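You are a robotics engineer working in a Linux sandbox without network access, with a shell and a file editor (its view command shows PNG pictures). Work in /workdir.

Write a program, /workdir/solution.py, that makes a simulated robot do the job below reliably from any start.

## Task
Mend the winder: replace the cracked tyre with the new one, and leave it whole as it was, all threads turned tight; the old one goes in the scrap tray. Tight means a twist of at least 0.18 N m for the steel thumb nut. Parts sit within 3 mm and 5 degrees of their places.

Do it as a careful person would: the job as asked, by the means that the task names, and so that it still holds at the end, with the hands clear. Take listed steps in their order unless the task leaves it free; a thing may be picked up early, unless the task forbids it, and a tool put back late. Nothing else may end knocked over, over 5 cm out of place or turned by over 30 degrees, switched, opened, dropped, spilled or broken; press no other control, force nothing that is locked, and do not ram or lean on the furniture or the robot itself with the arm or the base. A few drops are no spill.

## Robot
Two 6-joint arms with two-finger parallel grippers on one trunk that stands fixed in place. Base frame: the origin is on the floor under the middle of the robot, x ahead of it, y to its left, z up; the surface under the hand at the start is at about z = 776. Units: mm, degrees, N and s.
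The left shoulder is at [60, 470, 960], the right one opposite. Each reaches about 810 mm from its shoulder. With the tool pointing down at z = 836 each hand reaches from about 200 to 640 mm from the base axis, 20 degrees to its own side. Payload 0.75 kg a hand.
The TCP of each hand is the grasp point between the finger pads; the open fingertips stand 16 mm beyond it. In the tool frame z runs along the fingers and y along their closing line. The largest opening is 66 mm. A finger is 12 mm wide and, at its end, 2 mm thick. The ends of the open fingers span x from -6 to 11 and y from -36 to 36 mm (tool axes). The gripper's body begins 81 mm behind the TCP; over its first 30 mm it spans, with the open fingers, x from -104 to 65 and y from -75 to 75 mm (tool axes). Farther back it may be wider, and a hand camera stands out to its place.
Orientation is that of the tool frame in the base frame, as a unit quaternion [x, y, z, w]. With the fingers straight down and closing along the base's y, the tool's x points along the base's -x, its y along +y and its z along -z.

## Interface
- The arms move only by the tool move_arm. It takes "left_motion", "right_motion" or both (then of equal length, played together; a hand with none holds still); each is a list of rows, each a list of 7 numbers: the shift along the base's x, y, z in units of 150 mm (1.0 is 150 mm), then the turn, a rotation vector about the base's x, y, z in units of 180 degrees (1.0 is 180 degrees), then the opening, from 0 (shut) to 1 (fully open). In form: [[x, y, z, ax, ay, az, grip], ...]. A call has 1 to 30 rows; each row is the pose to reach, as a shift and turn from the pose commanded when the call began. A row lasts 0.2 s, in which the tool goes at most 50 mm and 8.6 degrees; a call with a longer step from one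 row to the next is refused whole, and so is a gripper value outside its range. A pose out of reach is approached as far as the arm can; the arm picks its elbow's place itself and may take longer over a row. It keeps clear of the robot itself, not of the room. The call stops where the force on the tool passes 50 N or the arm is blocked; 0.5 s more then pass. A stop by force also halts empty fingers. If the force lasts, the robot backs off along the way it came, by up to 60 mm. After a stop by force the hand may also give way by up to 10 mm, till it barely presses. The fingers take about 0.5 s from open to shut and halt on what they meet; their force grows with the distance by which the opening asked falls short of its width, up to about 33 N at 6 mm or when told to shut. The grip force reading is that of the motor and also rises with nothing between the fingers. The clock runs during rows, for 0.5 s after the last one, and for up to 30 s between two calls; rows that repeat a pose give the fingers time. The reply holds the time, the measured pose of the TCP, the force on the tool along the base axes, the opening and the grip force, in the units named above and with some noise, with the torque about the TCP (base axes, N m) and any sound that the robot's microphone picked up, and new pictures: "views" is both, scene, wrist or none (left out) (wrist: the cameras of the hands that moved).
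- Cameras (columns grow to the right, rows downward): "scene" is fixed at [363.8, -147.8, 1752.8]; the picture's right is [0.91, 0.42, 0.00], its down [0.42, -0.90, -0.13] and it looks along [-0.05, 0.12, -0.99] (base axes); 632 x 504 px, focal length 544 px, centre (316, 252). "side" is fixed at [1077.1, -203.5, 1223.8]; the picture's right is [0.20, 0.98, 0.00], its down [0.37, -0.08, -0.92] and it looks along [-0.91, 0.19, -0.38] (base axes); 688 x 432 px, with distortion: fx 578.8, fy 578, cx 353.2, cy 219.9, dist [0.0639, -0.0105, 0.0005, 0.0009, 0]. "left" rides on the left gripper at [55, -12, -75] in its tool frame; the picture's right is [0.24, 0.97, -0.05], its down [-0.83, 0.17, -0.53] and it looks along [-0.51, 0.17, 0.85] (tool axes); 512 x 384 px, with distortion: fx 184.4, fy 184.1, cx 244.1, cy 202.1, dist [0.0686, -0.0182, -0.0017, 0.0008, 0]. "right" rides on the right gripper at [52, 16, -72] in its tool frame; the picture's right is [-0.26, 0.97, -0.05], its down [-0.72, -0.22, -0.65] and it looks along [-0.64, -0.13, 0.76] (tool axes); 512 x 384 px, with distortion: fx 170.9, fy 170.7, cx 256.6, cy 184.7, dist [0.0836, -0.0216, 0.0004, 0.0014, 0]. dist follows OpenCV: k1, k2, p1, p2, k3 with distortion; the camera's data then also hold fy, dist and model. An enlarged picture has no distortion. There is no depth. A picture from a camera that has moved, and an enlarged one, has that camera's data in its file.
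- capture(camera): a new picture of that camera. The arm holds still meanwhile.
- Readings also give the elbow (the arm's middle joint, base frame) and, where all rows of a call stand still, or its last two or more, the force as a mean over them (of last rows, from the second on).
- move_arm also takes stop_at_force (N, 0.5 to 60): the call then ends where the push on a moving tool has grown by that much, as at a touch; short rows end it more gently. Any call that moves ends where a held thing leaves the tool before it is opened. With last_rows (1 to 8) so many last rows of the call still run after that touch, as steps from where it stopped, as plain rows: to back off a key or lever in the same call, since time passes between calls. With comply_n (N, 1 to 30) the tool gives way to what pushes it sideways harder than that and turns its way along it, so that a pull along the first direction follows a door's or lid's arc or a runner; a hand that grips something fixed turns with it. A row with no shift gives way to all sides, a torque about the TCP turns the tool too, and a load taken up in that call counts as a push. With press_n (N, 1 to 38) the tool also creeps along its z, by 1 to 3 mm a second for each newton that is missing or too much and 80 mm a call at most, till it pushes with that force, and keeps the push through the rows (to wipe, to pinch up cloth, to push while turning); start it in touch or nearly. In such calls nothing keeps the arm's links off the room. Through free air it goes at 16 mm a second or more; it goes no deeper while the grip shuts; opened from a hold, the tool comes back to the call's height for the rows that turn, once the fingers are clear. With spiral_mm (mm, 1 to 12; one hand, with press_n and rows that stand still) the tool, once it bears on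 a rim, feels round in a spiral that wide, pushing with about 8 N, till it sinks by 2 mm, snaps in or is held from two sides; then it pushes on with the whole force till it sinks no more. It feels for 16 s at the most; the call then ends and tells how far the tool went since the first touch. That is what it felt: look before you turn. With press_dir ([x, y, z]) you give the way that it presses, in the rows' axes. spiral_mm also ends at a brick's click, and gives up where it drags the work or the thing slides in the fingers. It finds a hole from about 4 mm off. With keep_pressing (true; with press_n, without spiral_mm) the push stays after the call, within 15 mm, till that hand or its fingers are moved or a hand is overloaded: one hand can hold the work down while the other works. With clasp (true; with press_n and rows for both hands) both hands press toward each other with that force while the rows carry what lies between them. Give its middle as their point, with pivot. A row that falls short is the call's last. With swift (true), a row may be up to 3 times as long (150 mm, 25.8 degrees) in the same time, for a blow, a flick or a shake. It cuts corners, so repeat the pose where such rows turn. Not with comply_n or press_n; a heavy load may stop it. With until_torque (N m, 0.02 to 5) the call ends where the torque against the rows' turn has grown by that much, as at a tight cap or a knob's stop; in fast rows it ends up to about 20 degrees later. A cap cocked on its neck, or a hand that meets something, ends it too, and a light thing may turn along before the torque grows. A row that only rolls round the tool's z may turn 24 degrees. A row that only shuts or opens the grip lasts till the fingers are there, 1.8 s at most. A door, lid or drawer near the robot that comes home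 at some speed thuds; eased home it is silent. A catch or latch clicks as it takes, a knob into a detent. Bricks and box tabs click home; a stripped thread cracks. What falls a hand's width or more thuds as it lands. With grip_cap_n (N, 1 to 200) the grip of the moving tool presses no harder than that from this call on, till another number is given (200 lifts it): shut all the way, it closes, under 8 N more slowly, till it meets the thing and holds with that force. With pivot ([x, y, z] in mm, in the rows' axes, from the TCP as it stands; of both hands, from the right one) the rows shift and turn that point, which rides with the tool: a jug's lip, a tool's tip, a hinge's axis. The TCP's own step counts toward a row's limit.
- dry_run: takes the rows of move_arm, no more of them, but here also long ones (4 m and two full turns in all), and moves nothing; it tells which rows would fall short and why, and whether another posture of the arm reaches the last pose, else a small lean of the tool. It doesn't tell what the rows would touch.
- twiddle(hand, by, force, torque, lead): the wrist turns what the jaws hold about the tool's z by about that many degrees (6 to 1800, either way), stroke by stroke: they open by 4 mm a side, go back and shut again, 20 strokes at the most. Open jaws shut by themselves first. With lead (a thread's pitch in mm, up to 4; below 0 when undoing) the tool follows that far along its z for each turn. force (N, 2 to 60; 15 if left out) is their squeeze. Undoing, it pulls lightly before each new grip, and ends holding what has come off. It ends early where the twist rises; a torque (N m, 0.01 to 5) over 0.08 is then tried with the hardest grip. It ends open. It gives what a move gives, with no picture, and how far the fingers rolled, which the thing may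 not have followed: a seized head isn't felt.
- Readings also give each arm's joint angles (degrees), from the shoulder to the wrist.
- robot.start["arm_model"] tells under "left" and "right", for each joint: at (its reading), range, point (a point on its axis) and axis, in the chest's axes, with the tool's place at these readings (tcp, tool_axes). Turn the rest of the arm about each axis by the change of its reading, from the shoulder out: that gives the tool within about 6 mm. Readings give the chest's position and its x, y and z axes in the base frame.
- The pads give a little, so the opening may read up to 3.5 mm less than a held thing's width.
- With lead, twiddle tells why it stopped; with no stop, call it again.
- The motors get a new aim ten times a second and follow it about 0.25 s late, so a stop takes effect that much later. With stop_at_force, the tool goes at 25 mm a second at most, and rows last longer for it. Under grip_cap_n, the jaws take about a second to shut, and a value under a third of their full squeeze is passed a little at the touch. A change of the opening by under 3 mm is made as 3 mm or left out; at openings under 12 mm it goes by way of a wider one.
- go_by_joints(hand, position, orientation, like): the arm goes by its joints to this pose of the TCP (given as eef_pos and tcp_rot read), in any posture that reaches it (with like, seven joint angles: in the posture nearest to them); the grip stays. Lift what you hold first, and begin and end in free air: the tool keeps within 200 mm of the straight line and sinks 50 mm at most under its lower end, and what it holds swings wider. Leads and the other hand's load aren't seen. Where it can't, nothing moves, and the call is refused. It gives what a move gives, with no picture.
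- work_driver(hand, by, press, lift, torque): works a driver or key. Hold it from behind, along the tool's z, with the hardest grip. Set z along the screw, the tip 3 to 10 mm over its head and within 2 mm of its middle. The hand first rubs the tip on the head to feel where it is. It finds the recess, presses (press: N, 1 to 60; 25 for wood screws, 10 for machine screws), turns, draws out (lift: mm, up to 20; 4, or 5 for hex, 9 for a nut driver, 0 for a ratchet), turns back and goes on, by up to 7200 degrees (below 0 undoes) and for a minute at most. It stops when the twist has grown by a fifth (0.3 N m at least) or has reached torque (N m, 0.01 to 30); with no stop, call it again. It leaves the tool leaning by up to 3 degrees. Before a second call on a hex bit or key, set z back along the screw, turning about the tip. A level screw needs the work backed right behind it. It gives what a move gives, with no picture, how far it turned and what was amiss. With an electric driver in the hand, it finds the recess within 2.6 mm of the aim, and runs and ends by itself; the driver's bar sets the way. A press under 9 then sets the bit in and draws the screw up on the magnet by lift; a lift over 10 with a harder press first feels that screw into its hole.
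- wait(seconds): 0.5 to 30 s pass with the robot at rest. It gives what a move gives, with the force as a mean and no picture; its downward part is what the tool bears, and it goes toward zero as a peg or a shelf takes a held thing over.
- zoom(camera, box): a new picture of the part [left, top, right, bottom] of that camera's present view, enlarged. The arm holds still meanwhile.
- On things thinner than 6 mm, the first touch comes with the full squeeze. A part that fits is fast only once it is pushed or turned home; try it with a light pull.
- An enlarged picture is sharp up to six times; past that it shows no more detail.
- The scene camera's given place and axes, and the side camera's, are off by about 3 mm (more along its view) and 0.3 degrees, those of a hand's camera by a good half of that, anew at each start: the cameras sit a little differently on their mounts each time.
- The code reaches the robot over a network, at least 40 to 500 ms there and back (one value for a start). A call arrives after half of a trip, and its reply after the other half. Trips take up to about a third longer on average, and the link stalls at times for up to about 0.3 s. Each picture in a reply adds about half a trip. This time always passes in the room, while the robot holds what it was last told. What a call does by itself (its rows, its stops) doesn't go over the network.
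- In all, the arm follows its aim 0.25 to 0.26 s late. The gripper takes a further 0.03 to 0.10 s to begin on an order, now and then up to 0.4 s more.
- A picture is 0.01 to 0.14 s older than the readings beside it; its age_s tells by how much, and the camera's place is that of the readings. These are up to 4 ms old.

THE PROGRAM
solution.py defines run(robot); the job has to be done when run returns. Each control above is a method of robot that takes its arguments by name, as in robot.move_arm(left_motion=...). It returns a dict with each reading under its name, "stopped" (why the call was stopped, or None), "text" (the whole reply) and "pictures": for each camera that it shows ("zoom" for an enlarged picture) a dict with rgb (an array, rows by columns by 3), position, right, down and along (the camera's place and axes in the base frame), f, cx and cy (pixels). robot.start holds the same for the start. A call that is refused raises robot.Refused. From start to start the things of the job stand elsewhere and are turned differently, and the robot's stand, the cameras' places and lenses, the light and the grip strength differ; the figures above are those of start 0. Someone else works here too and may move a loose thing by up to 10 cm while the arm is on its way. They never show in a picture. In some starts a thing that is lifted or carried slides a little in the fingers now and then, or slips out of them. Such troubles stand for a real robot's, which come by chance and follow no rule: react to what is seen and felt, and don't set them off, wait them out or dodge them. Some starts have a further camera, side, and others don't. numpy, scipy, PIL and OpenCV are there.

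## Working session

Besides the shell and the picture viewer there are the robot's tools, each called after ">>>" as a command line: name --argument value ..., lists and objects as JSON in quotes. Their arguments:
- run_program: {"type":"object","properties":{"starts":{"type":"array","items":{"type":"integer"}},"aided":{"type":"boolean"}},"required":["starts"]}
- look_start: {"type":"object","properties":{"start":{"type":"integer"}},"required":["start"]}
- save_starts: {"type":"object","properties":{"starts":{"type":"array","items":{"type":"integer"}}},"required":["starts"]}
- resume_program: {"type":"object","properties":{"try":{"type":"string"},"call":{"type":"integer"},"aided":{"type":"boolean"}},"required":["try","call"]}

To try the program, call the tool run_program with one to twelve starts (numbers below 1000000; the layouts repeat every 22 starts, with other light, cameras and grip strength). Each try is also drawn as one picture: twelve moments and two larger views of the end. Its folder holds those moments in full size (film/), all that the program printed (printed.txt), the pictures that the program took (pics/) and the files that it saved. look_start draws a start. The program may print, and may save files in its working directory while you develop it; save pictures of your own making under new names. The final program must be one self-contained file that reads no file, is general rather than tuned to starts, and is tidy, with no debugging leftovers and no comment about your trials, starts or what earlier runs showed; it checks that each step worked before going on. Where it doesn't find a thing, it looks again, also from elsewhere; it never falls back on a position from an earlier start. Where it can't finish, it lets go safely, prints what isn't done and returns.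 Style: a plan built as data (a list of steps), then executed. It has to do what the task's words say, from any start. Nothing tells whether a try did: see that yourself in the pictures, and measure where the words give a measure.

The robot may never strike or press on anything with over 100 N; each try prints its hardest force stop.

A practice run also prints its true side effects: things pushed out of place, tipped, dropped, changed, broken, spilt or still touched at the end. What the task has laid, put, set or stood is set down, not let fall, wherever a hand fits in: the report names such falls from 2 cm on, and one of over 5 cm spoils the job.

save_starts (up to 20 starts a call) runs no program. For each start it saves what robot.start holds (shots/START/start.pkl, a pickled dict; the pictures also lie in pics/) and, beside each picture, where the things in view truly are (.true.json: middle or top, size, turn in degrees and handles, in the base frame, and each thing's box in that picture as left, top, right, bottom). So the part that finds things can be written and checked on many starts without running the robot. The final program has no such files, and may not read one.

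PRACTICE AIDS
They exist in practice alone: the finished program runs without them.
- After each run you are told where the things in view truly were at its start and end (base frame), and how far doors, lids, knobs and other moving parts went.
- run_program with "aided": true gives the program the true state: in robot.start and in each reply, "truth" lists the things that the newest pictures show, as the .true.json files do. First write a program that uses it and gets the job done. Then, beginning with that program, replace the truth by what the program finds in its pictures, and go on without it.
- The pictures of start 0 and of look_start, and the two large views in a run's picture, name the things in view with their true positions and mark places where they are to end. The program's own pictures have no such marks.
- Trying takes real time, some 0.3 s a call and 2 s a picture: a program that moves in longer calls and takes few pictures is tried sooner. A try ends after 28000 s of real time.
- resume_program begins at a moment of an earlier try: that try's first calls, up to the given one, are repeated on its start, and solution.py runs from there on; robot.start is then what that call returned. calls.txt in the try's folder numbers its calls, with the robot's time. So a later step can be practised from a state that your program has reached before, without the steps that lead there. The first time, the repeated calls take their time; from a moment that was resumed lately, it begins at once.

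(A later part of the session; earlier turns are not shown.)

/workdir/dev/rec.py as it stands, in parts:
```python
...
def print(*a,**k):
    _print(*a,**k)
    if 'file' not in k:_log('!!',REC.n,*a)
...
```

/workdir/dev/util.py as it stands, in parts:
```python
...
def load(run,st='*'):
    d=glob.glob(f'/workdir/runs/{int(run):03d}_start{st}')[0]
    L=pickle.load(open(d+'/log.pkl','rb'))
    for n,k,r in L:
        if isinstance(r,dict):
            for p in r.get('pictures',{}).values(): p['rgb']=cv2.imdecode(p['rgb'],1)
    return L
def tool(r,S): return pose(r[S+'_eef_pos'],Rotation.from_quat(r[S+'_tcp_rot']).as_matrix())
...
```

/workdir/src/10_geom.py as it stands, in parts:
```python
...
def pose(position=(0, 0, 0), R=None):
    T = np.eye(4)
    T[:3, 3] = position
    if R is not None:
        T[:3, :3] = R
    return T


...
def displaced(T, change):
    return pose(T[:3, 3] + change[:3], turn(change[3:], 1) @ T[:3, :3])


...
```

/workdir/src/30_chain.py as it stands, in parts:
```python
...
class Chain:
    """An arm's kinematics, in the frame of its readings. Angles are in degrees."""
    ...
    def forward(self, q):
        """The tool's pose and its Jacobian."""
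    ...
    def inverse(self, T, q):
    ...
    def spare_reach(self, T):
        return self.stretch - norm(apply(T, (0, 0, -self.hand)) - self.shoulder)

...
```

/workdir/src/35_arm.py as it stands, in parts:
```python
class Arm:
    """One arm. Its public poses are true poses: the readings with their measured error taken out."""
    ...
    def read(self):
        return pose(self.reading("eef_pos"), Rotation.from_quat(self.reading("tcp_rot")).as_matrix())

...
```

>>> run_program --starts '[0,1,2,3,4,5,6,7,8,9,10,11]' --aided true

```text
start 0: the program ran to its end; ended at 724 s after 541 calls; force stops 0; side effects: none; picture: runs/018_start0/film.png
truly, at the start (base frame, mm): table bobbin winder middle [397.0, -50.0, 808.0], turned -40.0 degrees; new tyre middle [471.0, -271.0, 789.0], turned 9.0 degrees; brass clamp disc middle [406.0, -57.0, 829.0], turned -40.0 degrees; steel thumb nut middle [406.0, -57.0, 840.0], turned -40.0 degrees; cracked tyre middle [406.0, -57.0, 819.0], turned -40.0 degrees; scrap top [472.0, 136.0, 780.0], turned 100.0 degrees; scrap tray middle [472.0, 136.0, 787.0], turned 100.0 degrees; spare tyre board middle [467.0, -257.0, 779.0], turned 72.0 degrees
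truly, at the end (base frame, mm): table bobbin winder middle [389.0, -65.0, 808.0], turned -57.0 degrees; new tyre middle [396.0, -75.0, 819.0], turned 50.0 degrees; brass clamp disc middle [396.0, -75.0, 828.0], turned 4.0 degrees; steel thumb nut middle [395.0, -74.0, 839.0], turned 118.0 degrees; cracked tyre middle [473.0, 132.0, 785.0], turned -45.0 degrees; scrap top [472.0, 136.0, 780.0], turned 100.0 degrees; tailors chalk middle [555.0, -646.0, 779.0], turned -47.0 degrees; spare tyre board middle [467.0, -257.0, 779.0], turned 72.0 degrees; steel ruler middle [616.0, -453.0, 776.0], turned 124.0 degrees
fit the new tyre: the new tyre has been moved
The winder is mended.

start 1: the program ran to its end; ended at 597 s after 528 calls; force stops 0; side effects: none; picture: runs/018_start1/film.png
truly, at the start (base frame, mm): table bobbin winder middle [403.0, 29.0, 807.0], turned -141.0 degrees; new tyre middle [431.0, -165.0, 788.0], turned 9.0 degrees; brass clamp disc middle [394.0, 22.0, 827.0], turned -141.0 degrees; steel thumb nut middle [394.0, 22.0, 838.0], turned -141.0 degrees; cracked tyre middle [394.0, 22.0, 818.0], turned -141.0 degrees; scrap top [496.0, 206.0, 779.0], turned 114.0 degrees; spare tyre board middle [457.0, -169.0, 779.0], turned 43.0 degrees; scrap tray middle [496.0, 206.0, 786.0], turned 114.0 degrees
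truly, at the end (base frame, mm): table bobbin winder middle [388.0, 46.0, 807.0], turned -157.0 degrees; new tyre middle [378.0, 42.0, 818.0], turned 54.0 degrees; brass clamp disc middle [378.0, 42.0, 827.0], turned -72.0 degrees; steel thumb nut middle [378.0, 42.0, 838.0], turned 91.0 degrees; cracked tyre middle [501.0, 195.0, 785.0], turned -35.0 degrees; scrap top [496.0, 206.0, 779.0], turned 114.0 degrees; tailors chalk middle [613.0, -585.0, 779.0], turned -99.0 degrees; steel ruler middle [636.0, -402.0, 776.0], turned 126.0 degrees; scrap tray middle [496.0, 206.0, 786.0], turned 114.0 degrees; spare tyre board middle [457.0, -169.0, 779.0], turned 43.0 degrees
fit the new tyre: the new tyre has been moved
The winder is mended.

start 2: the program ran to its end; ended at 564 s after 512 calls; force stops 0; side effects: none; picture: runs/018_start2/film.png
truly, at the start (base frame, mm): table bobbin winder middle [461.0, -22.0, 812.0], turned -104.0 degrees; new tyre middle [469.0, -190.0, 792.0], turned -176.0 degrees; brass clamp disc middle [458.0, -33.0, 832.0], turned -104.0 degrees; steel thumb nut middle [458.0, -33.0, 844.0], turned -104.0 degrees; cracked tyre middle [458.0, -33.0, 823.0], turned -104.0 degrees; scrap top [521.0, 194.0, 783.0], turned -106.0 degrees; spare tyre board middle [472.0, -250.0, 783.0], turned -119.0 degrees; scrap tray middle [521.0, 194.0, 791.0], turned -106.0 degrees
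truly, at the end (base frame, mm): table bobbin winder middle [456.0, -42.0, 812.0], turned -156.0 degrees; new tyre middle [445.0, -47.0, 823.0], turned 102.0 degrees; brass clamp disc middle [445.0, -47.0, 832.0], turned -24.0 degrees; steel thumb nut middle [445.0, -46.0, 843.0], turned 137.0 degrees; cracked tyre middle [522.0, 193.0, 788.0], turned -33.0 degrees; scrap top [522.0, 193.0, 783.0], turned -106.0 degrees; spare tyre board middle [473.0, -250.0, 783.0], turned -119.0 degrees; tailors chalk middle [600.0, -712.0, 783.0], turned -107.0 degrees; steel ruler middle [657.0, -423.0, 779.0], turned 121.0 degrees
The winder is mended.

start 3: the program ran to its end; ended at 594 s after 501 calls; force stops 0; side effects: none; picture: runs/018_start3/film.png
truly, at the start (base frame, mm): table bobbin winder middle [433.0, 37.0, 804.0], turned -68.0 degrees; new tyre middle [376.0, 261.0, 784.0], turned 53.0 degrees; brass clamp disc middle [437.0, 26.0, 826.0], turned -68.0 degrees; steel thumb nut middle [437.0, 26.0, 837.0], turned -68.0 degrees; cracked tyre middle [437.0, 26.0, 816.0], turned -68.0 degrees; scrap top [354.0, -227.0, 774.0], turned -90.0 degrees; scrap tray middle [354.0, -227.0, 781.0], turned -90.0 degrees; spare tyre board middle [399.0, 244.0, 774.0], turned -108.0 degrees; steel washer middle [670.0, -61.0, 773.0], turned 121.0 degrees
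truly, at the end (base frame, mm): table bobbin winder middle [424.0, 48.0, 804.0], turned -73.0 degrees; new tyre middle [427.0, 36.0, 816.0], turned -7.0 degrees; brass clamp disc middle [427.0, 36.0, 826.0], turned -62.0 degrees; steel thumb nut middle [427.0, 36.0, 837.0], turned 8.0 degrees; cracked tyre middle [353.0, -224.0, 780.0], turned 33.0 degrees; scrap top [354.0, -227.0, 774.0], turned -90.0 degrees; paper ball middle [264.0, 713.0, 783.0], turned -37.0 degrees; spare tyre board middle [400.0, 246.0, 774.0], turned -109.0 degrees; scrap tray middle [354.0, -227.0, 781.0], turned -90.0 degrees; steel ruler middle [586.0, -401.0, 771.0], turned 128.0 degrees; tailors chalk middle [614.0, -646.0, 774.0], turned -33.0 degrees; iron heat dial middle [648.0, 693.0, 853.0], turned to 0.0 degrees (shut 0.0, open 270.0); dotted tie cloth middle [653.0, 411.0, 784.0], its own corners [[503.0, 525.0, 784.0], [510.0, 303.0, 783.0], [790.0, 308.0, 784.0], [783.0, 530.0, 787.0]], 100% lying open; iron middle [634.0, 691.0, 849.0], turned 6.0 degrees; silicone iron rest middle [634.0, 691.0, 774.0], turned -84.0 degrees; pressing mat middle [674.0, 414.0, 777.0], turned -88.0 degrees
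truly, parts that move: iron heat dial turns from 0 (shut) to 270 (open) degrees: 0 at the start, 0 to 0 on the way, 0 at the end
The winder is mended.

start 4: the program ran to its end; ended at 669 s after 682 calls; force stops 0; side effects: none; picture: runs/018_start4/film.png
truly, at the start (base frame, mm): table bobbin winder middle [410.0, -122.0, 811.0], turned -99.0 degrees; new tyre middle [396.0, 79.0, 790.0], turned 133.0 degrees; brass clamp disc middle [408.0, -134.0, 832.0], turned -99.0 degrees; steel thumb nut middle [408.0, -134.0, 843.0], turned -99.0 degrees; cracked tyre middle [408.0, -134.0, 822.0], turned -99.0 degrees; scrap top [387.0, -368.0, 781.0], turned -63.0 degrees; scrap tray middle [387.0, -368.0, 787.0], turned -63.0 degrees; spare tyre board middle [386.0, 115.0, 781.0], turned -94.0 degrees; steel ruler middle [617.0, -520.0, 777.0], turned 128.0 degrees; steel washer middle [724.0, -347.0, 779.0], turned 51.0 degrees; steel washer middle [702.0, -181.0, 779.0], turned 121.0 degrees; pen cap middle [753.0, -509.0, 783.0], turned -59.0 degrees
truly, at the end (base frame, mm): table bobbin winder middle [392.0, -141.0, 811.0], turned -104.0 degrees; new tyre middle [390.0, -153.0, 822.0], turned 165.0 degrees; brass clamp disc middle [390.0, -153.0, 832.0], turned 30.0 degrees; steel thumb nut middle [390.0, -153.0, 843.0], turned -94.0 degrees; cracked tyre middle [400.0, -376.0, 786.0], turned 16.0 degrees; scrap top [387.0, -368.0, 781.0], turned -63.0 degrees; paper ball middle [299.0, 595.0, 789.0], turned -38.0 degrees; scrap tray middle [387.0, -368.0, 787.0], turned -63.0 degrees; steel ruler middle [617.0, -520.0, 777.0], turned 128.0 degrees; tailors chalk middle [634.0, -713.0, 780.0], turned -89.0 degrees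; iron middle [686.0, 559.0, 863.0], turned -3.0 degrees; silicone iron rest middle [686.0, 559.0, 780.0], turned -93.0 degrees
truly, parts that move: iron heat dial turns from 0 (shut) to 270 (open) degrees: 0 at the start, 0 to 0 on the way, 0 at the end
start the thumb nut on its thread: the thread didn't take
start the thumb nut on its thread: the thread didn't take
start the thumb nut on its thread: the thread didn't take
The winder is mended.

start 5: the program ran to its end; ended at 740 s after 583 calls; force stops 0; side effects: none; picture: runs/018_start5/film.png
truly, at the start (base frame, mm): table bobbin winder middle [408.0, -9.0, 808.0], turned -82.0 degrees; new tyre middle [495.0, 213.0, 789.0], turned 35.0 degrees; brass clamp disc middle [410.0, -21.0, 829.0], turned -82.0 degrees; steel thumb nut middle [410.0, -21.0, 840.0], turned -82.0 degrees; cracked tyre middle [410.0, -21.0, 819.0], turned -82.0 degrees; scrap top [447.0, -215.0, 780.0], turned -118.0 degrees; scrap tray middle [447.0, -215.0, 787.0], turned -118.0 degrees; spare tyre board middle [528.0, 197.0, 780.0], turned -90.0 degrees; steel ruler middle [629.0, -428.0, 776.0], turned 120.0 degrees
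truly, at the end (base frame, mm): table bobbin winder middle [401.0, -24.0, 808.0], turned -86.0 degrees; new tyre middle [402.0, -36.0, 819.0], turned -29.0 degrees; brass clamp disc middle [402.0, -35.0, 829.0], turned 2.0 degrees; steel thumb nut middle [402.0, -35.0, 840.0], turned -99.0 degrees; cracked tyre middle [449.0, -214.0, 785.0], turned 30.0 degrees; scrap top [449.0, -215.0, 780.0], turned -118.0 degrees; tailors chalk middle [578.0, -654.0, 779.0], turned -86.0 degrees; scrap tray middle [449.0, -215.0, 787.0], turned -118.0 degrees; steel ruler middle [629.0, -428.0, 776.0], turned 120.0 degrees
lay the thumb nut aside: the thumb nut slipped out of the fingers
The winder is mended.

start 6: the program ran to its end; ended at 690 s after 501 calls; force stops 0; side effects: none; picture: runs/018_start6/film.png
truly, at the start (base frame, mm): table bobbin winder middle [347.0, -80.0, 804.0], turned -91.0 degrees; new tyre middle [360.0, 152.0, 781.0], turned 38.0 degrees; brass clamp disc middle [347.0, -92.0, 825.0], turned -91.0 degrees; steel thumb nut middle [347.0, -92.0, 836.0], turned -91.0 degrees; cracked tyre middle [347.0, -92.0, 815.0], turned -91.0 degrees; scrap top [360.0, -283.0, 775.0], turned -63.0 degrees; scrap tray middle [360.0, -283.0, 781.0], turned -63.0 degrees; spare tyre board middle [413.0, 105.0, 775.0], turned -79.0 degrees; steel washer middle [661.0, -163.0, 773.0], turned 120.0 degrees
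truly, at the end (base frame, mm): table bobbin winder middle [330.0, -104.0, 804.0], turned -97.0 degrees; new tyre middle [328.0, -116.0, 815.0], turned -9.0 degrees; brass clamp disc middle [328.0, -115.0, 825.0], turned 38.0 degrees; steel thumb nut middle [328.0, -115.0, 836.0], turned 1.0 degrees; cracked tyre middle [361.0, -281.0, 780.0], turned 28.0 degrees; scrap top [361.0, -282.0, 775.0], turned -63.0 degrees; scrap tray middle [361.0, -282.0, 781.0], turned -63.0 degrees; steel ruler middle [571.0, -501.0, 771.0], turned 127.0 degrees
truly, parts that move: iron heat dial turns from 0 (shut) to 270 (open) degrees: 0 at the start, 0 to 0 on the way, 0 at the end
The winder is mended.

start 7: the program ran to its end; ended at 572 s after 486 calls; force stops 0; side effects: none; picture: runs/018_start7/film.png
truly, at the start (base frame, mm): table bobbin winder middle [403.0, 89.0, 822.0], turned -103.0 degrees; new tyre middle [483.0, 266.0, 795.0], turned 27.0 degrees; brass clamp disc middle [400.0, 77.0, 843.0], turned -103.0 degrees; steel thumb nut middle [400.0, 77.0, 854.0], turned -103.0 degrees; cracked tyre middle [400.0, 77.0, 833.0], turned -103.0 degrees; scrap top [462.0, -168.0, 794.0], turned -88.0 degrees; scrap tray middle [462.0, -168.0, 801.0], turned -88.0 degrees; spare tyre board middle [419.0, 320.0, 793.0], turned -122.0 degrees
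truly, at the end (base frame, mm): table bobbin winder middle [390.0, 100.0, 822.0], turned -113.0 degrees; new tyre middle [385.0, 89.0, 833.0], turned -41.0 degrees; brass clamp disc middle [386.0, 89.0, 843.0], turned -61.0 degrees; steel thumb nut middle [385.0, 89.0, 854.0], turned 3.0 degrees; cracked tyre middle [465.0, -169.0, 799.0], turned 31.0 degrees; scrap top [462.0, -168.0, 794.0], turned -88.0 degrees; spare tyre board middle [419.0, 320.0, 793.0], turned -122.0 degrees; paper ball middle [311.0, 790.0, 802.0], turned -36.0 degrees; tailors chalk middle [638.0, -546.0, 793.0], turned -66.0 degrees; scrap tray middle [462.0, -168.0, 801.0], turned -88.0 degrees
fit the new tyre: the new tyre has been moved
The winder is mended.

start 8: the program ran to its end; ended at 565 s after 489 calls; force stops 0; side effects: none; picture: runs/018_start8/film.png
truly, at the start (base frame, mm): table bobbin winder middle [418.0, -55.0, 808.0], turned -93.0 degrees; new tyre middle [450.0, -251.0, 789.0], turned 27.0 degrees; brass clamp disc middle [418.0, -66.0, 828.0], turned -93.0 degrees; steel thumb nut middle [418.0, -66.0, 838.0], turned -93.0 degrees; cracked tyre middle [418.0, -66.0, 818.0], turned -93.0 degrees; scrap top [449.0, 199.0, 780.0], turned 12.0 degrees; scrap tray middle [449.0, 199.0, 787.0], turned 12.0 degrees; spare tyre board middle [488.0, -239.0, 780.0], turned -88.0 degrees
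truly, at the end (base frame, mm): table bobbin winder middle [407.0, -72.0, 808.0], turned -163.0 degrees; new tyre middle [396.0, -75.0, 818.0], turned 4.0 degrees; brass clamp disc middle [396.0, -75.0, 828.0], turned -51.0 degrees; steel thumb nut middle [397.0, -75.0, 838.0], turned 1.0 degrees; cracked tyre middle [449.0, 200.0, 785.0], turned -32.0 degrees; scrap top [449.0, 199.0, 780.0], turned 12.0 degrees; spare tyre board middle [488.0, -239.0, 780.0], turned -88.0 degrees; scrap tray middle [449.0, 199.0, 787.0], turned 12.0 degrees; dotted tie cloth middle [682.0, 409.0, 789.0], its own corners [[519.0, 505.0, 790.0], [551.0, 285.0, 789.0], [828.0, 323.0, 789.0], [797.0, 542.0, 792.0]], 100% lying open
truly, parts that move: iron heat dial turns from 0 (shut) to 270 (open) degrees: 0 at the start, 0 to 0 on the way, 0 at the end
run the thumb nut down: the winder is not where it was
The winder is mended.

start 9: the program ran to its end; ended at 656 s after 533 calls; force stops 0; side effects: none; picture: runs/018_start9/film.png
truly, at the start (base frame, mm): table bobbin winder middle [425.0, -26.0, 823.0], turned -88.0 degrees; new tyre middle [550.0, 206.0, 795.0], turned -166.0 degrees; brass clamp disc middle [426.0, -38.0, 843.0], turned -88.0 degrees; steel thumb nut middle [426.0, -38.0, 854.0], turned -88.0 degrees; cracked tyre middle [426.0, -38.0, 834.0], turned -88.0 degrees; scrap top [418.0, -258.0, 794.0], turned -112.0 degrees; scrap tray middle [418.0, -258.0, 800.0], turned -112.0 degrees; spare tyre board middle [473.0, 222.0, 794.0], turned 103.0 degrees
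truly, at the end (base frame, mm): table bobbin winder middle [418.0, -39.0, 823.0], turned -91.0 degrees; new tyre middle [418.0, -50.0, 834.0], turned 137.0 degrees; brass clamp disc middle [418.0, -50.0, 843.0], turned 21.0 degrees; steel thumb nut middle [418.0, -50.0, 854.0], turned 131.0 degrees; cracked tyre middle [423.0, -261.0, 799.0], turned 27.0 degrees; scrap top [418.0, -258.0, 794.0], turned -112.0 degrees; scrap tray middle [418.0, -258.0, 800.0], turned -112.0 degrees; tailors chalk middle [567.0, -703.0, 793.0], turned -89.0 degrees; steel ruler middle [620.0, -454.0, 790.0], turned 119.0 degrees; spare tyre board middle [472.0, 222.0, 794.0], turned 103.0 degrees
lay the clamp disc aside: the clamp disc slipped out of the fingers
lay the clamp disc aside: the clamp disc slipped out of the fingers
put the clamp disc back: the clamp disc slipped out of the fingers
The winder is mended.

start 10: the program ran to its end; ended at 655 s after 463 calls; force stops 0; side effects: none; picture: runs/018_start10/film.png
truly, at the start (base frame, mm): table bobbin winder middle [349.0, 26.0, 810.0], turned -90.0 degrees; new tyre middle [458.0, -172.0, 792.0], turned 70.0 degrees; brass clamp disc middle [349.0, 15.0, 830.0], turned -90.0 degrees; steel thumb nut middle [349.0, 15.0, 841.0], turned -90.0 degrees; cracked tyre middle [349.0, 15.0, 821.0], turned -90.0 degrees; scrap top [389.0, 234.0, 783.0], turned 72.0 degrees; scrap tray middle [389.0, 234.0, 790.0], turned 72.0 degrees; spare tyre board middle [430.0, -194.0, 783.0], turned -93.0 degrees; steel ruler middle [627.0, -361.0, 779.0], turned 129.0 degrees; steel washer middle [703.0, -20.0, 781.0], turned 122.0 degrees
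truly, at the end (base frame, mm): table bobbin winder middle [344.0, 36.0, 810.0], turned -100.0 degrees; new tyre middle [342.0, 25.0, 821.0], turned 116.0 degrees; brass clamp disc middle [341.0, 25.0, 830.0], turned -74.0 degrees; steel thumb nut middle [342.0, 25.0, 841.0], turned -68.0 degrees; cracked tyre middle [391.0, 233.0, 788.0], turned -35.0 degrees; scrap top [390.0, 234.0, 783.0], turned 72.0 degrees; scrap tray middle [390.0, 234.0, 790.0], turned 72.0 degrees; spare tyre board middle [430.0, -194.0, 783.0], turned -93.0 degrees; tailors chalk middle [654.0, -535.0, 782.0], turned -89.0 degrees; steel ruler middle [627.0, -361.0, 779.0], turned 129.0 degrees; dotted tie cloth middle [676.0, 452.0, 792.0], its own corners [[523.0, 562.0, 792.0], [535.0, 340.0, 792.0], [814.0, 352.0, 792.0], [803.0, 573.0, 795.0]], 100% lying open
truly, parts that move: iron heat dial turns from 0 (shut) to 270 (open) degrees: 0 at the start, 0 to 0 on the way, 0 at the end
The winder is mended.

start 11: the program ran to its end; ended at 520 s after 457 calls; force stops 0; side effects: none; picture: runs/018_start11/film.png
truly, at the start (base frame, mm): table bobbin winder middle [405.0, -138.0, 823.0], turned -99.0 degrees; new tyre middle [461.0, 95.0, 802.0], turned -138.0 degrees; brass clamp disc middle [403.0, -150.0, 844.0], turned -99.0 degrees; steel thumb nut middle [403.0, -150.0, 856.0], turned -99.0 degrees; cracked tyre middle [403.0, -150.0, 834.0], turned -99.0 degrees; scrap top [403.0, -350.0, 793.0], turned -79.0 degrees; spare tyre board middle [493.0, 65.0, 793.0], turned -80.0 degrees; scrap tray middle [403.0, -350.0, 800.0], turned -79.0 degrees; steel ruler middle [602.0, -525.0, 790.0], turned 126.0 degrees
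truly, at the end (base frame, mm): table bobbin winder middle [386.0, -148.0, 823.0], turned -107.0 degrees; new tyre middle [383.0, -160.0, 834.0], turned -105.0 degrees; brass clamp disc middle [383.0, -159.0, 844.0], turned 30.0 degrees; steel thumb nut middle [382.0, -160.0, 855.0], turned -129.0 degrees; cracked tyre middle [404.0, -348.0, 799.0], turned 18.0 degrees; scrap top [403.0, -350.0, 793.0], turned -79.0 degrees; scrap tray middle [403.0, -350.0, 800.0], turned -79.0 degrees; steel ruler middle [602.0, -525.0, 790.0], turned 126.0 degrees; tailors chalk middle [533.0, -745.0, 793.0], turned -45.0 degrees
The winder is mended.
```

```bash
cd /workdir && cat > dev/tight.py <<'E'
import sys,pickle,re,numpy as np
from scipy.spatial.transform import Rotation
def show(run,frm=8,full=False):
    L=pickle.load(open(f'/workdir/runs/{run}/log.pkl','rb'))
    tr=open(f'/workdir/runs/{run}/trace.txt').read()
    n0=int(re.search(rf'== {frm} .* call (\d+)',tr)[1])
    T={};out=[];last=None;tot=0
    for i,(n,k,r) in enumerate(L):
        for x in r.get('truth') or []:T[x['name']]=x
        if i<n0 or n!='move_arm':continue
        S='left' if 'left_motion' in k else 'right'
        rows=np.array(k[S+'_motion'])
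        if rows[-1,6]>0.1 or abs(rows[-1,5])*180<3: continue
        z=Rotation.from_quat(r[S+'_tcp_rot']).as_matrix()[:,2]
        W,N,D=T['table bobbin winder'],T['steel thumb nut'],T['brass clamp disc']
        rel=N['yaw']-W['yaw'];d=0 if last is None else (last-rel+20)%360-20;last=rel
        out.append(f"[{i} cmd{-rows[-1,5]*180:.0f} tw{-np.dot(r[S+'_torque'],z):.2f} nut+{d:.0f} W{W['yaw']:.0f}{' S' if r['stopped'] else ''}]")
    print(run,S,' '.join(out if full else out[4:]))
for s in sys.argv[2:]: show(f'{int(sys.argv[1]):03d}_start{s}')
E
python3 dev/tight.py 18 0 1 2 3 4 5 6 7 8 9 10 11
```

```text
018_start0 right [489 cmd320 tw0.06 nut+320 W-52] [496 cmd320 tw0.06 nut+318 W-53] [505 cmd320 tw0.12 nut+320 W-53] [512 cmd320 tw-0.14 nut+155 W-53 S] [527 cmd5 tw0.18 nut+4 W-53] [528 cmd5 tw0.16 nut+5 W-53] [529 cmd5 tw0.21 nut+5 W-53] [530 cmd5 tw0.23 nut+4 W-54] [531 cmd5 tw0.21 nut+5 W-54] [532 cmd5 tw0.22 nut+4 W-55] [533 cmd5 tw0.24 nut+3 W-56] [534 cmd5 tw0.24 nut+6 W-56] [535 cmd5 tw0.27 nut+4 W-56] [536 cmd5 tw0.30 nut+4 W-57] [537 cmd5 tw0.37 nut+5 W-57]
018_start1 left [483 cmd320 tw0.04 nut+316 W-154] [491 cmd320 tw0.03 nut+320 W-155] [498 cmd320 tw-0.11 nut+109 W-157 S] [512 cmd5 tw0.12 nut+4 W-157] [513 cmd5 tw0.18 nut+4 W-157] [514 cmd5 tw0.20 nut+5 W-157] [515 cmd5 tw0.18 nut+5 W-157] [516 cmd5 tw0.22 nut+5 W-157] [517 cmd5 tw0.20 nut+5 W-157] [518 cmd5 tw0.14 nut+4 W-157] [519 cmd5 tw0.27 nut+1 W-157] [520 cmd5 tw0.25 nut+5 W-157] [521 cmd5 tw0.22 nut+4 W-157] [522 cmd5 tw0.26 nut+5 W-157] [523 cmd5 tw0.31 nut+4 W-157] [524 cmd5 tw0.31 nut+4 W-157]
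018_start2 right [452 cmd317 tw0.07 nut+320 W-67] [462 cmd317 tw-0.02 nut+317 W-68] [469 cmd317 tw0.15 nut+320 W-69] [481 cmd316 tw-0.24 nut+49 W-125 S] [496 cmd5 tw0.26 nut+1 W-125] [497 cmd5 tw0.18 nut+3 W-127] [498 cmd5 tw0.27 nut+3 W-129] [499 cmd5 tw0.16 nut+2 W-132] [500 cmd5 tw0.21 nut+2 W-134] [501 cmd5 tw0.35 nut+4 W-134] [502 cmd5 tw0.22 nut+0 W-139] [503 cmd5 tw0.23 nut+3 W-141] [504 cmd5 tw0.23 nut+2 W-144] [505 cmd5 tw0.23 nut+1 W-147] [506 cmd5 tw0.24 nut+2 W-150] [507 cmd5 tw0.19 nut+0 W-155] [508 cmd5 tw0.48 nut+2 W-156]
018_start3 left [466 cmd319 tw0.03 nut+321 W-70] [474 cmd319 tw-0.16 nut+293 W-70 S] [491 cmd5 tw0.25 nut+1 W-70] [492 cmd5 tw0.26 nut+4 W-70] [493 cmd5 tw0.23 nut+4 W-71] [494 cmd5 tw0.28 nut+4 W-71] [495 cmd5 tw0.31 nut+4 W-72] [496 cmd5 tw0.29 nut+3 W-73] [497 cmd5 tw0.35 nut+5 W-73]
018_start4 right [565 cmd320 tw0.04 nut+320 W-100] [573 cmd320 tw0.09 nut+315 W-101] [583 cmd320 tw0.08 nut+322 W-101] [589 cmd320 tw-0.18 nut+31 W-101 S] [605 cmd5 tw0.22 nut+3 W-101] [606 cmd5 tw0.22 nut+4 W-102] [607 cmd5 tw0.24 nut+5 W-102] [608 cmd5 tw0.21 nut+3 W-103] [609 cmd5 tw0.28 nut+5 W-103] [610 cmd5 tw0.22 nut+1 W-103] [611 cmd5 tw0.15 nut+0 W-103] [612 cmd5 tw0.23 nut+2 W-103] [613 cmd5 tw0.26 nut+5 W-103] [614 cmd5 tw0.17 nut+4 W-103] [615 cmd5 tw0.24 nut+5 W-103] [616 cmd5 tw0.24 nut+5 W-103] [617 cmd5 tw0.34 nut+3 W-104] [618 cmd5 tw0.27 nut+5 W-104] [619 cmd5 tw0.38 nut+3 W-104]
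018_start5 right [535 cmd320 tw0.04 nut+318 W-82] [542 cmd320 tw0.02 nut+318 W-83] [551 cmd320 tw0.16 nut+319 W-84] [559 cmd320 tw-0.16 nut+12 W-85 S] [574 cmd5 tw0.20 nut+3 W-85] [575 cmd5 tw0.23 nut+5 W-85] [576 cmd5 tw0.19 nut+5 W-85] [577 cmd5 tw0.29 nut+4 W-86] [578 cmd5 tw0.26 nut+5 W-86] [579 cmd5 tw0.34 nut+5 W-86]
018_start6 right [453 cmd320 tw0.06 nut+316 W-94] [463 cmd320 tw0.08 nut+319 W-95] [471 cmd320 tw0.16 nut+317 W-96] [478 cmd320 tw-0.15 nut+50 W-96 S] [493 cmd5 tw0.28 nut+3 W-96] [494 cmd5 tw0.25 nut+5 W-96] [495 cmd5 tw0.33 nut+5 W-96] [496 cmd5 tw0.32 nut+4 W-97] [497 cmd5 tw0.35 nut+4 W-97]
018_start7 left [453 cmd320 tw0.04 nut+317 W-112] [459 cmd320 tw-0.14 nut+258 W-113 S] [473 cmd5 tw0.14 nut+4 W-113] [474 cmd5 tw0.16 nut+5 W-113] [475 cmd5 tw0.22 nut+5 W-113] [476 cmd5 tw0.20 nut+5 W-113] [477 cmd5 tw0.28 nut+4 W-113] [478 cmd5 tw0.28 nut+5 W-113] [479 cmd5 tw0.23 nut+5 W-113] [480 cmd5 tw0.26 nut+5 W-113] [481 cmd5 tw0.30 nut+5 W-113] [482 cmd5 tw0.37 nut+4 W-113]
018_start8 right [439 cmd319 tw0.09 nut+283 W-133] [460 cmd320 tw-0.21 nut+270 W-147 S] [477 cmd5 tw0.24 nut+3 W-148] [478 cmd5 tw0.29 nut+5 W-148] [479 cmd5 tw0.26 nut+3 W-148] [480 cmd5 tw0.24 nut+3 W-149] [481 cmd5 tw0.27 nut+5 W-149] [482 cmd5 tw0.20 nut+1 W-152] [483 cmd5 tw0.26 nut+1 W-156] [484 cmd5 tw0.33 nut+1 W-160] [485 cmd5 tw0.31 nut+2 W-163]
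018_start9 right [486 cmd320 tw0.06 nut+320 W-90] [494 cmd320 tw-0.03 nut+120 W-91 S] [508 cmd5 tw0.16 nut+4 W-91] [509 cmd5 tw0.19 nut+5 W-91] [510 cmd5 tw0.19 nut+5 W-91] [511 cmd5 tw0.19 nut+5 W-91] [512 cmd5 tw0.18 nut+5 W-91] [513 cmd5 tw0.21 nut+5 W-91] [514 cmd5 tw0.20 nut+4 W-91] [515 cmd5 tw0.29 nut+5 W-91] [516 cmd5 tw0.30 nut+5 W-91] [517 cmd5 tw0.30 nut+5 W-91]
018_start10 left [423 cmd319 tw0.06 nut+321 W-90] [431 cmd319 tw0.14 nut+316 W-91] [441 cmd320 tw-0.27 nut+53 W-92 S] [457 cmd5 tw0.38 nut+1 W-94] [458 cmd5 tw0.32 nut+2 W-97] [459 cmd5 tw0.30 nut+2 W-100]
018_start11 right [411 cmd320 tw0.05 nut+321 W-102] [418 cmd320 tw0.09 nut+317 W-103] [425 cmd320 tw-0.21 nut+53 W-104 S] [444 cmd5 tw0.19 nut+4 W-104] [445 cmd5 tw0.16 nut+5 W-104] [446 cmd5 tw0.11 nut+5 W-104] [447 cmd5 tw0.22 nut+5 W-104] [448 cmd5 tw0.25 nut+4 W-104] [449 cmd5 tw0.28 nut+4 W-105] [450 cmd5 tw0.28 nut+5 W-105] [451 cmd5 tw0.28 nut+5 W-105] [452 cmd5 tw0.30 nut+5 W-105] [453 cmd5 tw0.34 nut+4 W-105] [454 cmd5 tw0.32 nut+4 W-107]
```

```bash
cd /workdir && cat > dev/stiff.py <<'E'
import sys;sys.path.insert(0,'/workdir/dev')
from util import *
for s in range(12):
    L=pickle.load(open(f'/workdir/runs/018_start{s}/log.pkl','rb'))
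    st=L[0][2];D={'left':[],'right':[]};aim={};zs=[]
    for n,k,r in L[1:]:
        for x in r.get('truth') or []:
            if 'winder' in x['name']:zs.append((x['centre'][2],x['tilt']))
        if n=='go_by_joints':S=k['hand'];aim[S]=pose(k['position'],Rotation.from_quat(k['orientation']).as_matrix())
        elif n=='move_arm':
            S='left' if 'left_motion' in k else 'right'
            if S not in aim:continue
            if r['stopped']:del aim[S];continue
            aim[S]=displaced(aim[S],np.array(k[S+'_motion'][-1][:6])*Arm.ROW_UNITS)
        else:continue
        c=Chain(st,S);q=np.array(r[S+'_joint angles'])[Chain.JOINTS];q=c.inverse(tool(r,S),q)
        if c.spare_reach(aim[S])<20:continue
        T,J=c.forward(q);tau=np.degrees(J[:3]).T@np.array(r[S+'_ft_force'])/1000+J[3:].T@np.array(r[S+'_torque'])
        D[S].append(np.r_[c.inverse(aim[S],q)-q,tau,np.degrees(J[2,1:3])/1000])
    S=max(D,key=lambda S:len(D[S]));A=np.array(D[S]);o=[]
    for j in range(6):
        X=np.c_[A[:,j],A[:,12:],np.ones(len(A))];b=np.linalg.lstsq(X,A[:,6+j],rcond=None)[0];o.append('%.2f(%.2f)'%(b[0],np.std(X@b-A[:,6+j])))
    zs=np.array(zs);print(s,S,len(A),*o,'winder z',zs[:,0].min(),zs[:,0].max(),'tilt',zs[:,1].max())
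E
python3 dev/stiff.py; grep -h "STOP\|SOUND\|REFUSED" runs/018_start*/trace.txt | sed 's/[0-9.]\+/N/g' | sort | uniq -c
```

```text
0 right 360 -0.96(0.33) -1.80(2.28) -4.99(2.61) -0.23(0.14) 0.26(1.92) 0.00(0.06) winder z 808.0 815.0 tilt 2.0
1 left 350 -1.38(0.29) -1.72(2.27) -5.78(2.58) -0.22(0.14) -0.15(2.11) -0.09(0.04) winder z 807.0 815.0 tilt 1.0
2 right 277 -0.90(0.49) -1.26(2.60) -4.56(3.21) -0.11(0.17) 0.75(2.56) -0.00(0.07) winder z 812.0 820.0 tilt 1.0
3 left 261 -1.01(0.37) -1.93(2.74) -5.39(3.09) -0.05(0.14) 0.40(2.57) -0.10(0.04) winder z 804.0 807.0 tilt 2.0
4 right 455 -0.06(0.31) -1.50(1.59) -1.54(2.43) 0.01(0.13) 0.05(1.54) 0.00(0.06) winder z 811.0 814.0 tilt 2.0
5 right 398 -1.23(0.32) -1.30(2.75) -4.75(3.30) -0.20(0.13) -0.84(2.60) -0.00(0.05) winder z 808.0 816.0 tilt 2.0
6 right 331 -0.94(0.28) -1.51(1.57) -5.33(1.68) -0.09(0.13) -0.33(1.41) -0.00(0.05) winder z 804.0 810.0 tilt 1.0
7 left 313 -1.21(0.30) -1.86(2.24) -6.31(2.14) -0.44(0.15) 0.15(1.80) -0.09(0.04) winder z 822.0 830.0 tilt 1.0
8 right 328 -1.20(0.31) -1.51(2.00) -4.26(2.53) -0.11(0.14) -0.09(1.89) 0.00(0.06) winder z 808.0 808.0 tilt 0.0
9 right 332 -0.24(0.34) -1.03(2.46) -2.00(3.16) -0.01(0.15) 0.73(2.30) -0.01(0.05) winder z 823.0 831.0 tilt 1.0
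10 left 310 -0.34(0.30) -1.68(2.12) -2.67(2.97) -0.00(0.13) -0.46(1.90) 0.00(0.05) winder z 810.0 816.0 tilt 3.0
11 right 334 -1.05(0.30) -1.62(1.56) -5.24(1.68) -0.16(0.16) 0.27(1.39) -0.10(0.04) winder z 823.0 823.0 tilt 0.0
      4       STOP stopped in row N (left hand): the torque grew by the amount asked; the commanded pose is now the measured one
      4       STOP stopped in row N (right hand): the held thing left the tool; the commanded pose is now the measured one
      8       STOP stopped in row N (right hand): the torque grew by the amount asked; the commanded pose is now the measured one
     72 REFUSED go_by_joints it found no way there; nothing moved
```

```bash
cd /workdir && sed -i 's|T,J=c.forward(q);tau=.*|T,J=c.forward(q);Jw=np.degrees(J[:3])+np.cross(J[3:].T,-c.hand*T[:3,2]).T;tau=np.r_[(Jw.T@np.array(r[S+"_ft_force"])/1000)[:3],(J[3:].T@np.array(r[S+"_torque"]))[3:]]|' dev/stiff.py && python3 dev/stiff.py; grep -c REFUSED runs/018_start*/trace.txt | tr '\n' ' '
cat > dev/ev.py <<'E'
# ev.py run from to name... : truth of things per call
import sys,pickle
L=pickle.load(open(f'/workdir/runs/{sys.argv[1]}/log.pkl','rb'))
for i in range(int(sys.argv[2]),min(len(L),int(sys.argv[3])+1)):
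    n,k,r=L[i];S='left' if 'left_motion' in k or k.get('hand')=='left' else 'right'
    t=[(x['name'].split()[-1],x.get('centre'),x.get('yaw'),x.get('tilt')) for x in r.get('truth') or [] if any(a in x['name'] for a in sys.argv[4:])]
    print(i,n,len(k.get(S+'_motion',[])) or '',r.get('clock') or '',r.get(S+'_eef_pos') or '',r.get(S+'_grip_width') or '',*t,(r.get('stopped') or '')[:60])
E
grep -n "^!!" runs/018_start{0,1,4,5,7,8,9}/trace.txt
```

```text
0 right 360 -0.95(0.31) -2.48(1.07) -2.56(1.58) -0.14(0.09) -0.46(0.29) 0.00(0.06) winder z 808.0 815.0 tilt 2.0
1 left 350 -1.43(0.30) -2.59(0.88) -2.88(1.36) -0.20(0.09) -0.55(0.28) -0.09(0.04) winder z 807.0 815.0 tilt 1.0
2 right 277 -0.96(0.32) -2.38(0.98) -2.03(1.38) -0.04(0.10) -0.42(0.32) -0.00(0.07) winder z 812.0 820.0 tilt 1.0
3 left 261 -1.20(0.32) -2.66(1.04) -2.38(1.56) -0.13(0.07) -0.42(0.29) -0.10(0.04) winder z 804.0 807.0 tilt 2.0
4 right 455 -0.05(0.31) -2.35(1.07) -0.89(1.44) -0.00(0.07) -0.05(0.28) 0.00(0.06) winder z 811.0 814.0 tilt 2.0
5 right 398 -1.26(0.33) -2.35(0.99) -2.00(1.43) -0.13(0.09) -0.21(0.25) -0.00(0.05) winder z 808.0 816.0 tilt 2.0
6 right 331 -0.97(0.29) -2.39(0.89) -3.44(0.98) -0.05(0.07) -0.43(0.23) -0.00(0.05) winder z 804.0 810.0 tilt 1.0
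7 left 313 -1.25(0.31) -2.60(1.06) -3.75(1.23) -0.30(0.09) -0.59(0.28) -0.09(0.04) winder z 822.0 830.0 tilt 1.0
8 right 328 -1.16(0.30) -2.46(0.93) -2.35(1.32) -0.13(0.11) -0.30(0.30) 0.00(0.06) winder z 808.0 808.0 tilt 0.0
9 right 332 -0.25(0.34) -2.23(1.07) -0.84(1.48) -0.04(0.13) -0.19(0.32) -0.01(0.05) winder z 823.0 831.0 tilt 1.0
10 left 310 -0.33(0.29) -2.33(0.95) -1.37(1.58) 0.04(0.09) -0.10(0.27) 0.00(0.05) winder z 810.0 816.0 tilt 3.0
11 right 334 -1.17(0.29) -2.48(0.83) -3.33(1.07) -0.14(0.09) -0.71(0.26) -0.10(0.04) winder z 823.0 823.0 tilt 0.0
runs/018_start0/trace.txt:0 runs/018_start1/trace.txt:0 runs/018_start10/trace.txt:0 runs/018_start11/trace.txt:0 runs/018_start2/trace.txt:0 runs/018_start3/trace.txt:0 runs/018_start4/trace.txt:60 runs/018_start5/trace.txt:0 runs/018_start6/trace.txt:0 runs/018_start7/trace.txt:0 runs/018_start8/trace.txt:0 runs/018_start9/trace.txt:12 runs/018_start0/trace.txt:269:!! 299 fit the new tyre: the new tyre has been moved
runs/018_start0/trace.txt:536:!! 541 The winder is mended.
runs/018_start1/trace.txt:268:!! 291 fit the new tyre: the new tyre has been moved
runs/018_start1/trace.txt:529:!! 528 The winder is mended.
runs/018_start4/trace.txt:380:!! 387 start the thumb nut on its thread: the thread didn't take
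runs/018_start4/trace.txt:425:!! 426 start the thumb nut on its thread: the thread didn't take
runs/018_start4/trace.txt:481:!! 475 start the thumb nut on its thread: the thread didn't take
runs/018_start4/trace.txt:655:!! 622 The winder is mended.
runs/018_start5/trace.txt:174:!! 183 lay the thumb nut aside: the thumb nut slipped out of the fingers
runs/018_start5/trace.txt:557:!! 583 The winder is mended.
runs/018_start7/trace.txt:254:!! 256 fit the new tyre: the new tyre has been moved
runs/018_start7/trace.txt:502:!! 486 The winder is mended.
runs/018_start8/trace.txt:434:!! 442 run the thumb nut down: the winder is not where it was
runs/018_start8/trace.txt:500:!! 489 The winder is mended.
runs/018_start9/trace.txt:177:!! 171 lay the clamp disc aside: the clamp disc slipped out of the fingers
runs/018_start9/trace.txt:193:!! 191 lay the clamp disc aside: the clamp disc slipped out of the fingers
runs/018_start9/trace.txt:334:!! 334 put the clamp disc back: the clamp disc slipped out of the fingers
runs/018_start9/trace.txt:548:!! 521 The winder is mended.
```

```bash
cd /workdir && python3 dev/ev.py 018_start5 180 190 nut; echo; python3 dev/ev.py 018_start9 168 174 disc;echo; python3 dev/ev.py 018_start9 189 194 disc;echo; python3 dev/ev.py 018_start9 331 337 disc; echo; python3 - <<'E'
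import pickle,numpy as np
for s in range(12):
    L=pickle.load(open(f'/workdir/runs/018_start{s}/log.pkl','rb'));T={}
    for i,(n,k,r) in enumerate(L):
        for x in r.get('truth') or []:
            nm=x['name'];c=x.get('centre')
            if c is None or 'washer' in nm:continue
            if nm in T and np.linalg.norm(np.subtract(c,T[nm][1]))>12:
                held=False
                for j in range(T[nm][0],i+1):
                    for S in('left','right'):
                        if L[j][2].get(S+'_finger_force',0)>10:held=True
                if not held:print(s,nm,T[nm],i,c,x.get('tilt'))
            T[nm]=(i,c)
E
sed -n 352,400p runs/018_start4/trace.txt | grep -v "REFUSED\|fit#.*sight" | cut -c1-170
```

```text
180 capture     ('nut', [412.0, -26.0, 854.0], 112.0, 1) 
181 zoom     ('nut', [412.0, -26.0, 854.0], 112.0, 1) 
182 move_arm 2 225.7 [410.9, -27.6, 880.2] 23.4 ('nut', [411.0, -27.0, 867.0], 112.0, 1) 
183 move_arm 16 226.8 [410.7, -27.5, 885.0]  ('nut', [411.0, -27.0, 846.0], 106.0, 0) stopped in row 1 (right hand): the held thing left the tool;
184 go_by_joints  227.7 [410.1, -28.4, 885.0]  ('nut', [411.0, -27.0, 846.0], 106.0, 0) 
185 move_arm 16 231.7 [353.1, -286.4, 947.6]  ('nut', [411.0, -27.0, 846.0], 106.0, 0) 
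186 move_arm 14 235.2 [299.4, -515.6, 997.8]  ('nut', [411.0, -27.0, 846.0], 106.0, 0) 
187 capture     ('nut', [411.0, -27.0, 846.0], 106.0, 0) 
188 zoom     ('nut', [411.0, -27.0, 846.0], 106.0, 0) 
189 move_arm 16 240.2 [380.4, -148.3, 908.0] 38.0 ('nut', [411.0, -27.0, 846.0], 106.0, 0) 
190 move_arm 5 241.9 [406.9, -36.2, 879.9] 38.0 ('nut', [411.0, -27.0, 846.0], 106.0, 0) 

168 move_arm 1 207.0 [428.3, -41.6, 877.8] 35.7 ('disc', [425.0, -41.0, 864.0], -87.0, 1) 
169 move_arm 2 208.0 [427.8, -42.0, 880.6] 35.7 ('disc', [425.0, -41.0, 867.0], -87.0, 0) 
170 move_arm 2 209.1 [427.5, -42.2, 894.2] 35.7 ('disc', [424.0, -42.0, 880.0], -87.0, 0) 
171 move_arm 16 211.7 [447.4, -76.8, 896.7]  ('disc', [512.0, -81.0, 794.0], -48.0, 0) stopped in row 6 (right hand): the held thing left the tool;
172 go_by_joints  212.5 [447.6, -76.9, 896.7]  ('disc', [512.0, -81.0, 794.0], -48.0, 0) 
173 move_arm 16 216.5 [330.8, -428.0, 982.9]  ('disc', [512.0, -81.0, 794.0], -48.0, 0) 
174 move_arm 4 217.9 [300.7, -515.9, 1003.5]  ('disc', [512.0, -81.0, 794.0], -48.0, 0) 

189 go_by_joints  235.7 [511.0, -84.3, 808.7] 49.6 ('disc', [512.0, -81.0, 794.0], -48.0, 0) 
190 move_arm 2 236.9 [510.9, -84.2, 808.7] 35.4 ('disc', [511.0, -80.0, 794.0], -48.0, 0) 
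191 move_arm 11 239.3 [510.3, -84.8, 851.2]  ('disc', [508.0, -79.0, 794.0], -46.0, 0) stopped in row 6 (right hand): the held thing left the tool;
192 go_by_joints  240.2 [510.0, -85.0, 851.1]  ('disc', [508.0, -79.0, 794.0], -46.0, 0) 
193 move_arm 6 242.0 [510.1, -84.9, 895.4]  ('disc', [508.0, -79.0, 794.0], -46.0, 0) 
194 move_arm 16 245.9 [344.0, -429.0, 982.6]  ('disc', [508.0, -79.0, 794.0], -46.0, 0) 

331 go_by_joints  412.2 [343.1, -69.4, 809.2] 49.9 ('disc', [339.0, -68.0, 794.0], -23.0, 0) 
332 go_by_joints  413.1 [343.0, -69.5, 809.1] 49.9 ('disc', [339.0, -68.0, 794.0], -23.0, 0) 
333 move_arm 2 414.3 [343.0, -69.5, 809.1] 35.4 ('disc', [339.0, -66.0, 794.0], -22.0, 0) 
334 move_arm 11 417.9 [342.8, -69.4, 896.0]  ('disc', [342.0, -68.0, 794.0], -21.0, 0) stopped in row 11 (right hand): the held thing left the tool
335 go_by_joints  418.8 [342.5, -69.9, 896.1]  ('disc', [342.0, -68.0, 794.0], -21.0, 0) 
336 move_arm 16 422.6 [309.4, -445.3, 987.4]  ('disc', [342.0, -68.0, 794.0], -21.0, 0) 
337 move_arm 3 423.9 [299.5, -516.2, 1001.8]  ('disc', [342.0, -68.0, 794.0], -21.0, 0) 

0 new tyre (295, [471.0, -271.0, 789.0]) 296 [469.0, -240.0, 789.0] 0
1 new tyre (287, [431.0, -165.0, 788.0]) 288 [461.0, -166.0, 788.0] 0
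5 steel thumb nut (181, [412.0, -26.0, 854.0]) 182 [411.0, -27.0, 867.0] 1
7 new tyre (252, [483.0, 266.0, 795.0]) 253 [561.0, 259.0, 795.0] 0
 367 settle 10 calls miss [-0.7  0.9 -0.6 -0.4  0.1 -1.2] r [ 0.6 -1.6 88.2] tilt [0.6 1.1] j6 175 F[-2.8 -3.7 -2.8] tw -0.02 w 23.8 sp 121
 373 creep 6 calls left 8.4 r [-0.2 -0.1 80.7] tilt [1.1 1.6] j6 175 F[5.5 3.6 9.9] tw -0.09 w 23.8 sp 125
 374 sight err [ 0.   0.  -0.   0.8 -1.   0. ] W [ 405.3 -146.   778.2] -98.2
 375    fit#83 inspect_load 0.82 n46 moved [ 0.9  0.4 -0. ] [-0.   0.4  0. ]
 375 inspect_load in hand [-0.6 -0.4 17.6] [1.1 0.1] [-0.6  0.3 63.4] tilt [-0.1 -0.9]
 376 roll 0 r [-0.2 -0.  81. ] tilt [0.9 1.6] j6 175 F[5.5 3.4 9.7] tw -0.07 w 23.8 sp 125
 377 sight err [ 0.   0.  -0.1  0.8 -1.   0. ] W [ 405.2 -146.1  778.2] -98.2
 378    fit#85 inspect_load 0.82 n46 moved [ 0.  0. -0.] [-0.1  0.   0. ]
 378 inspect_load in hand [-0.6 -0.4 17.6] [1.2 0.1] [-0.6  0.3 63.3] tilt [-0.  -0.8]
 383 creep 5 calls left 0.3 r [-1.5 -1.2 86.6] tilt [0.5 1.3] j6 175 F[-0.8 -0.4 -7.5] tw -0.03 w 23.8 sp 124
 384 sight err [ 0.   0.  -0.   0.6 -1.2  0. ] W [ 404.4 -147.2  778.2] -98.3
 385    fit#87 inspect_load 0.82 n46 moved [-0.1  0.   0.1] [ 0.1 -0.2 -0. ]
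 385 inspect_load in hand [-0.5 -0.3 17.5] [1. 0.] [-1.1  0.1 69.1] tilt [-0.2 -0.6]
 386 creep 1 calls left -1.5 r [-0.7 -0.2 89.6] tilt [0.8 1.3] j6 175 F[ 0.1 -1.5 -7.5] tw -0.01 w 23.8 sp 123
 387 travel miss [ 0.3 -0.3  3.2 -0.1 -0.1  0.3] r [-1.   0.1 90. ] tilt [0.8 1.4] j6 175 F[ 1.3  1.7 -6.5] tw 0.05 w 23.8 sp 123
!! 387 start the thumb nut on its thread: the thread didn't take
 388 travel miss [ 0.   0.1  3.6 -0.3 -0.4  0.5] r [ -1.   -0.  100.4] tilt [0.4 1.7] j6 175 F[-0.8  0.6 -7.9] tw -0.06 w 23.8 sp 121
 389 travel miss [ 0.9  0.6  3.6 -1.2 -0.5 -0.6] r [ -0.5  -0.6 100.4] tilt [0.2 1.9] j6 175 F[-4.5 -3.8 -2.4] tw 0.02 w 23.8 sp 121
 390 sight err [ 0.   0.   0.7  0.1 -1.2  0. ] W [ 405.1 -147.8  778.2] -98.3
 391    fit#89 inspect_load 0.82 n46 moved [ 0.1  0.  -0.1] [-0.   0.1  0. ]
 391 inspect_load in hand [-0.6 -0.3 17.6] [1.1 0. ] [-1.6  0.3 83.4] tilt [ 0.2 -0.8]
 392 travel miss [-3.  -2.6 -7.8 -2.1  0.6 -0.7] r [  3.4   2.5 101.2] tilt [1.3 2.9] j6 175 F[-1.6  0.1  3.2] tw 0.00 w 23.8 sp 121
 395 settle 3 calls miss [-0.6  1.5  1.  -0.  -0.5 -0.4] r [ 1.  -1.6 92.4] tilt [0.3 0.8] j6 176 F[ 2.9  1.5 -2.5] tw -0.02 w 23.8 sp 120
 396 sight err [ 0.   0.   0.1  0.6 -1.2  0. ] W [ 404.5 -147.2  778.2] -98.4
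 397    fit#91 inspect_load 0.83 n46 moved [-0.   0.   0.1] [ 0.  -0.1 -0. ]
 397 inspect_load in hand [-0.6 -0.3 17.6] [ 1. -0.] [ 1.  -2.1 74.2] tilt [ 0.8 -0.4]
```

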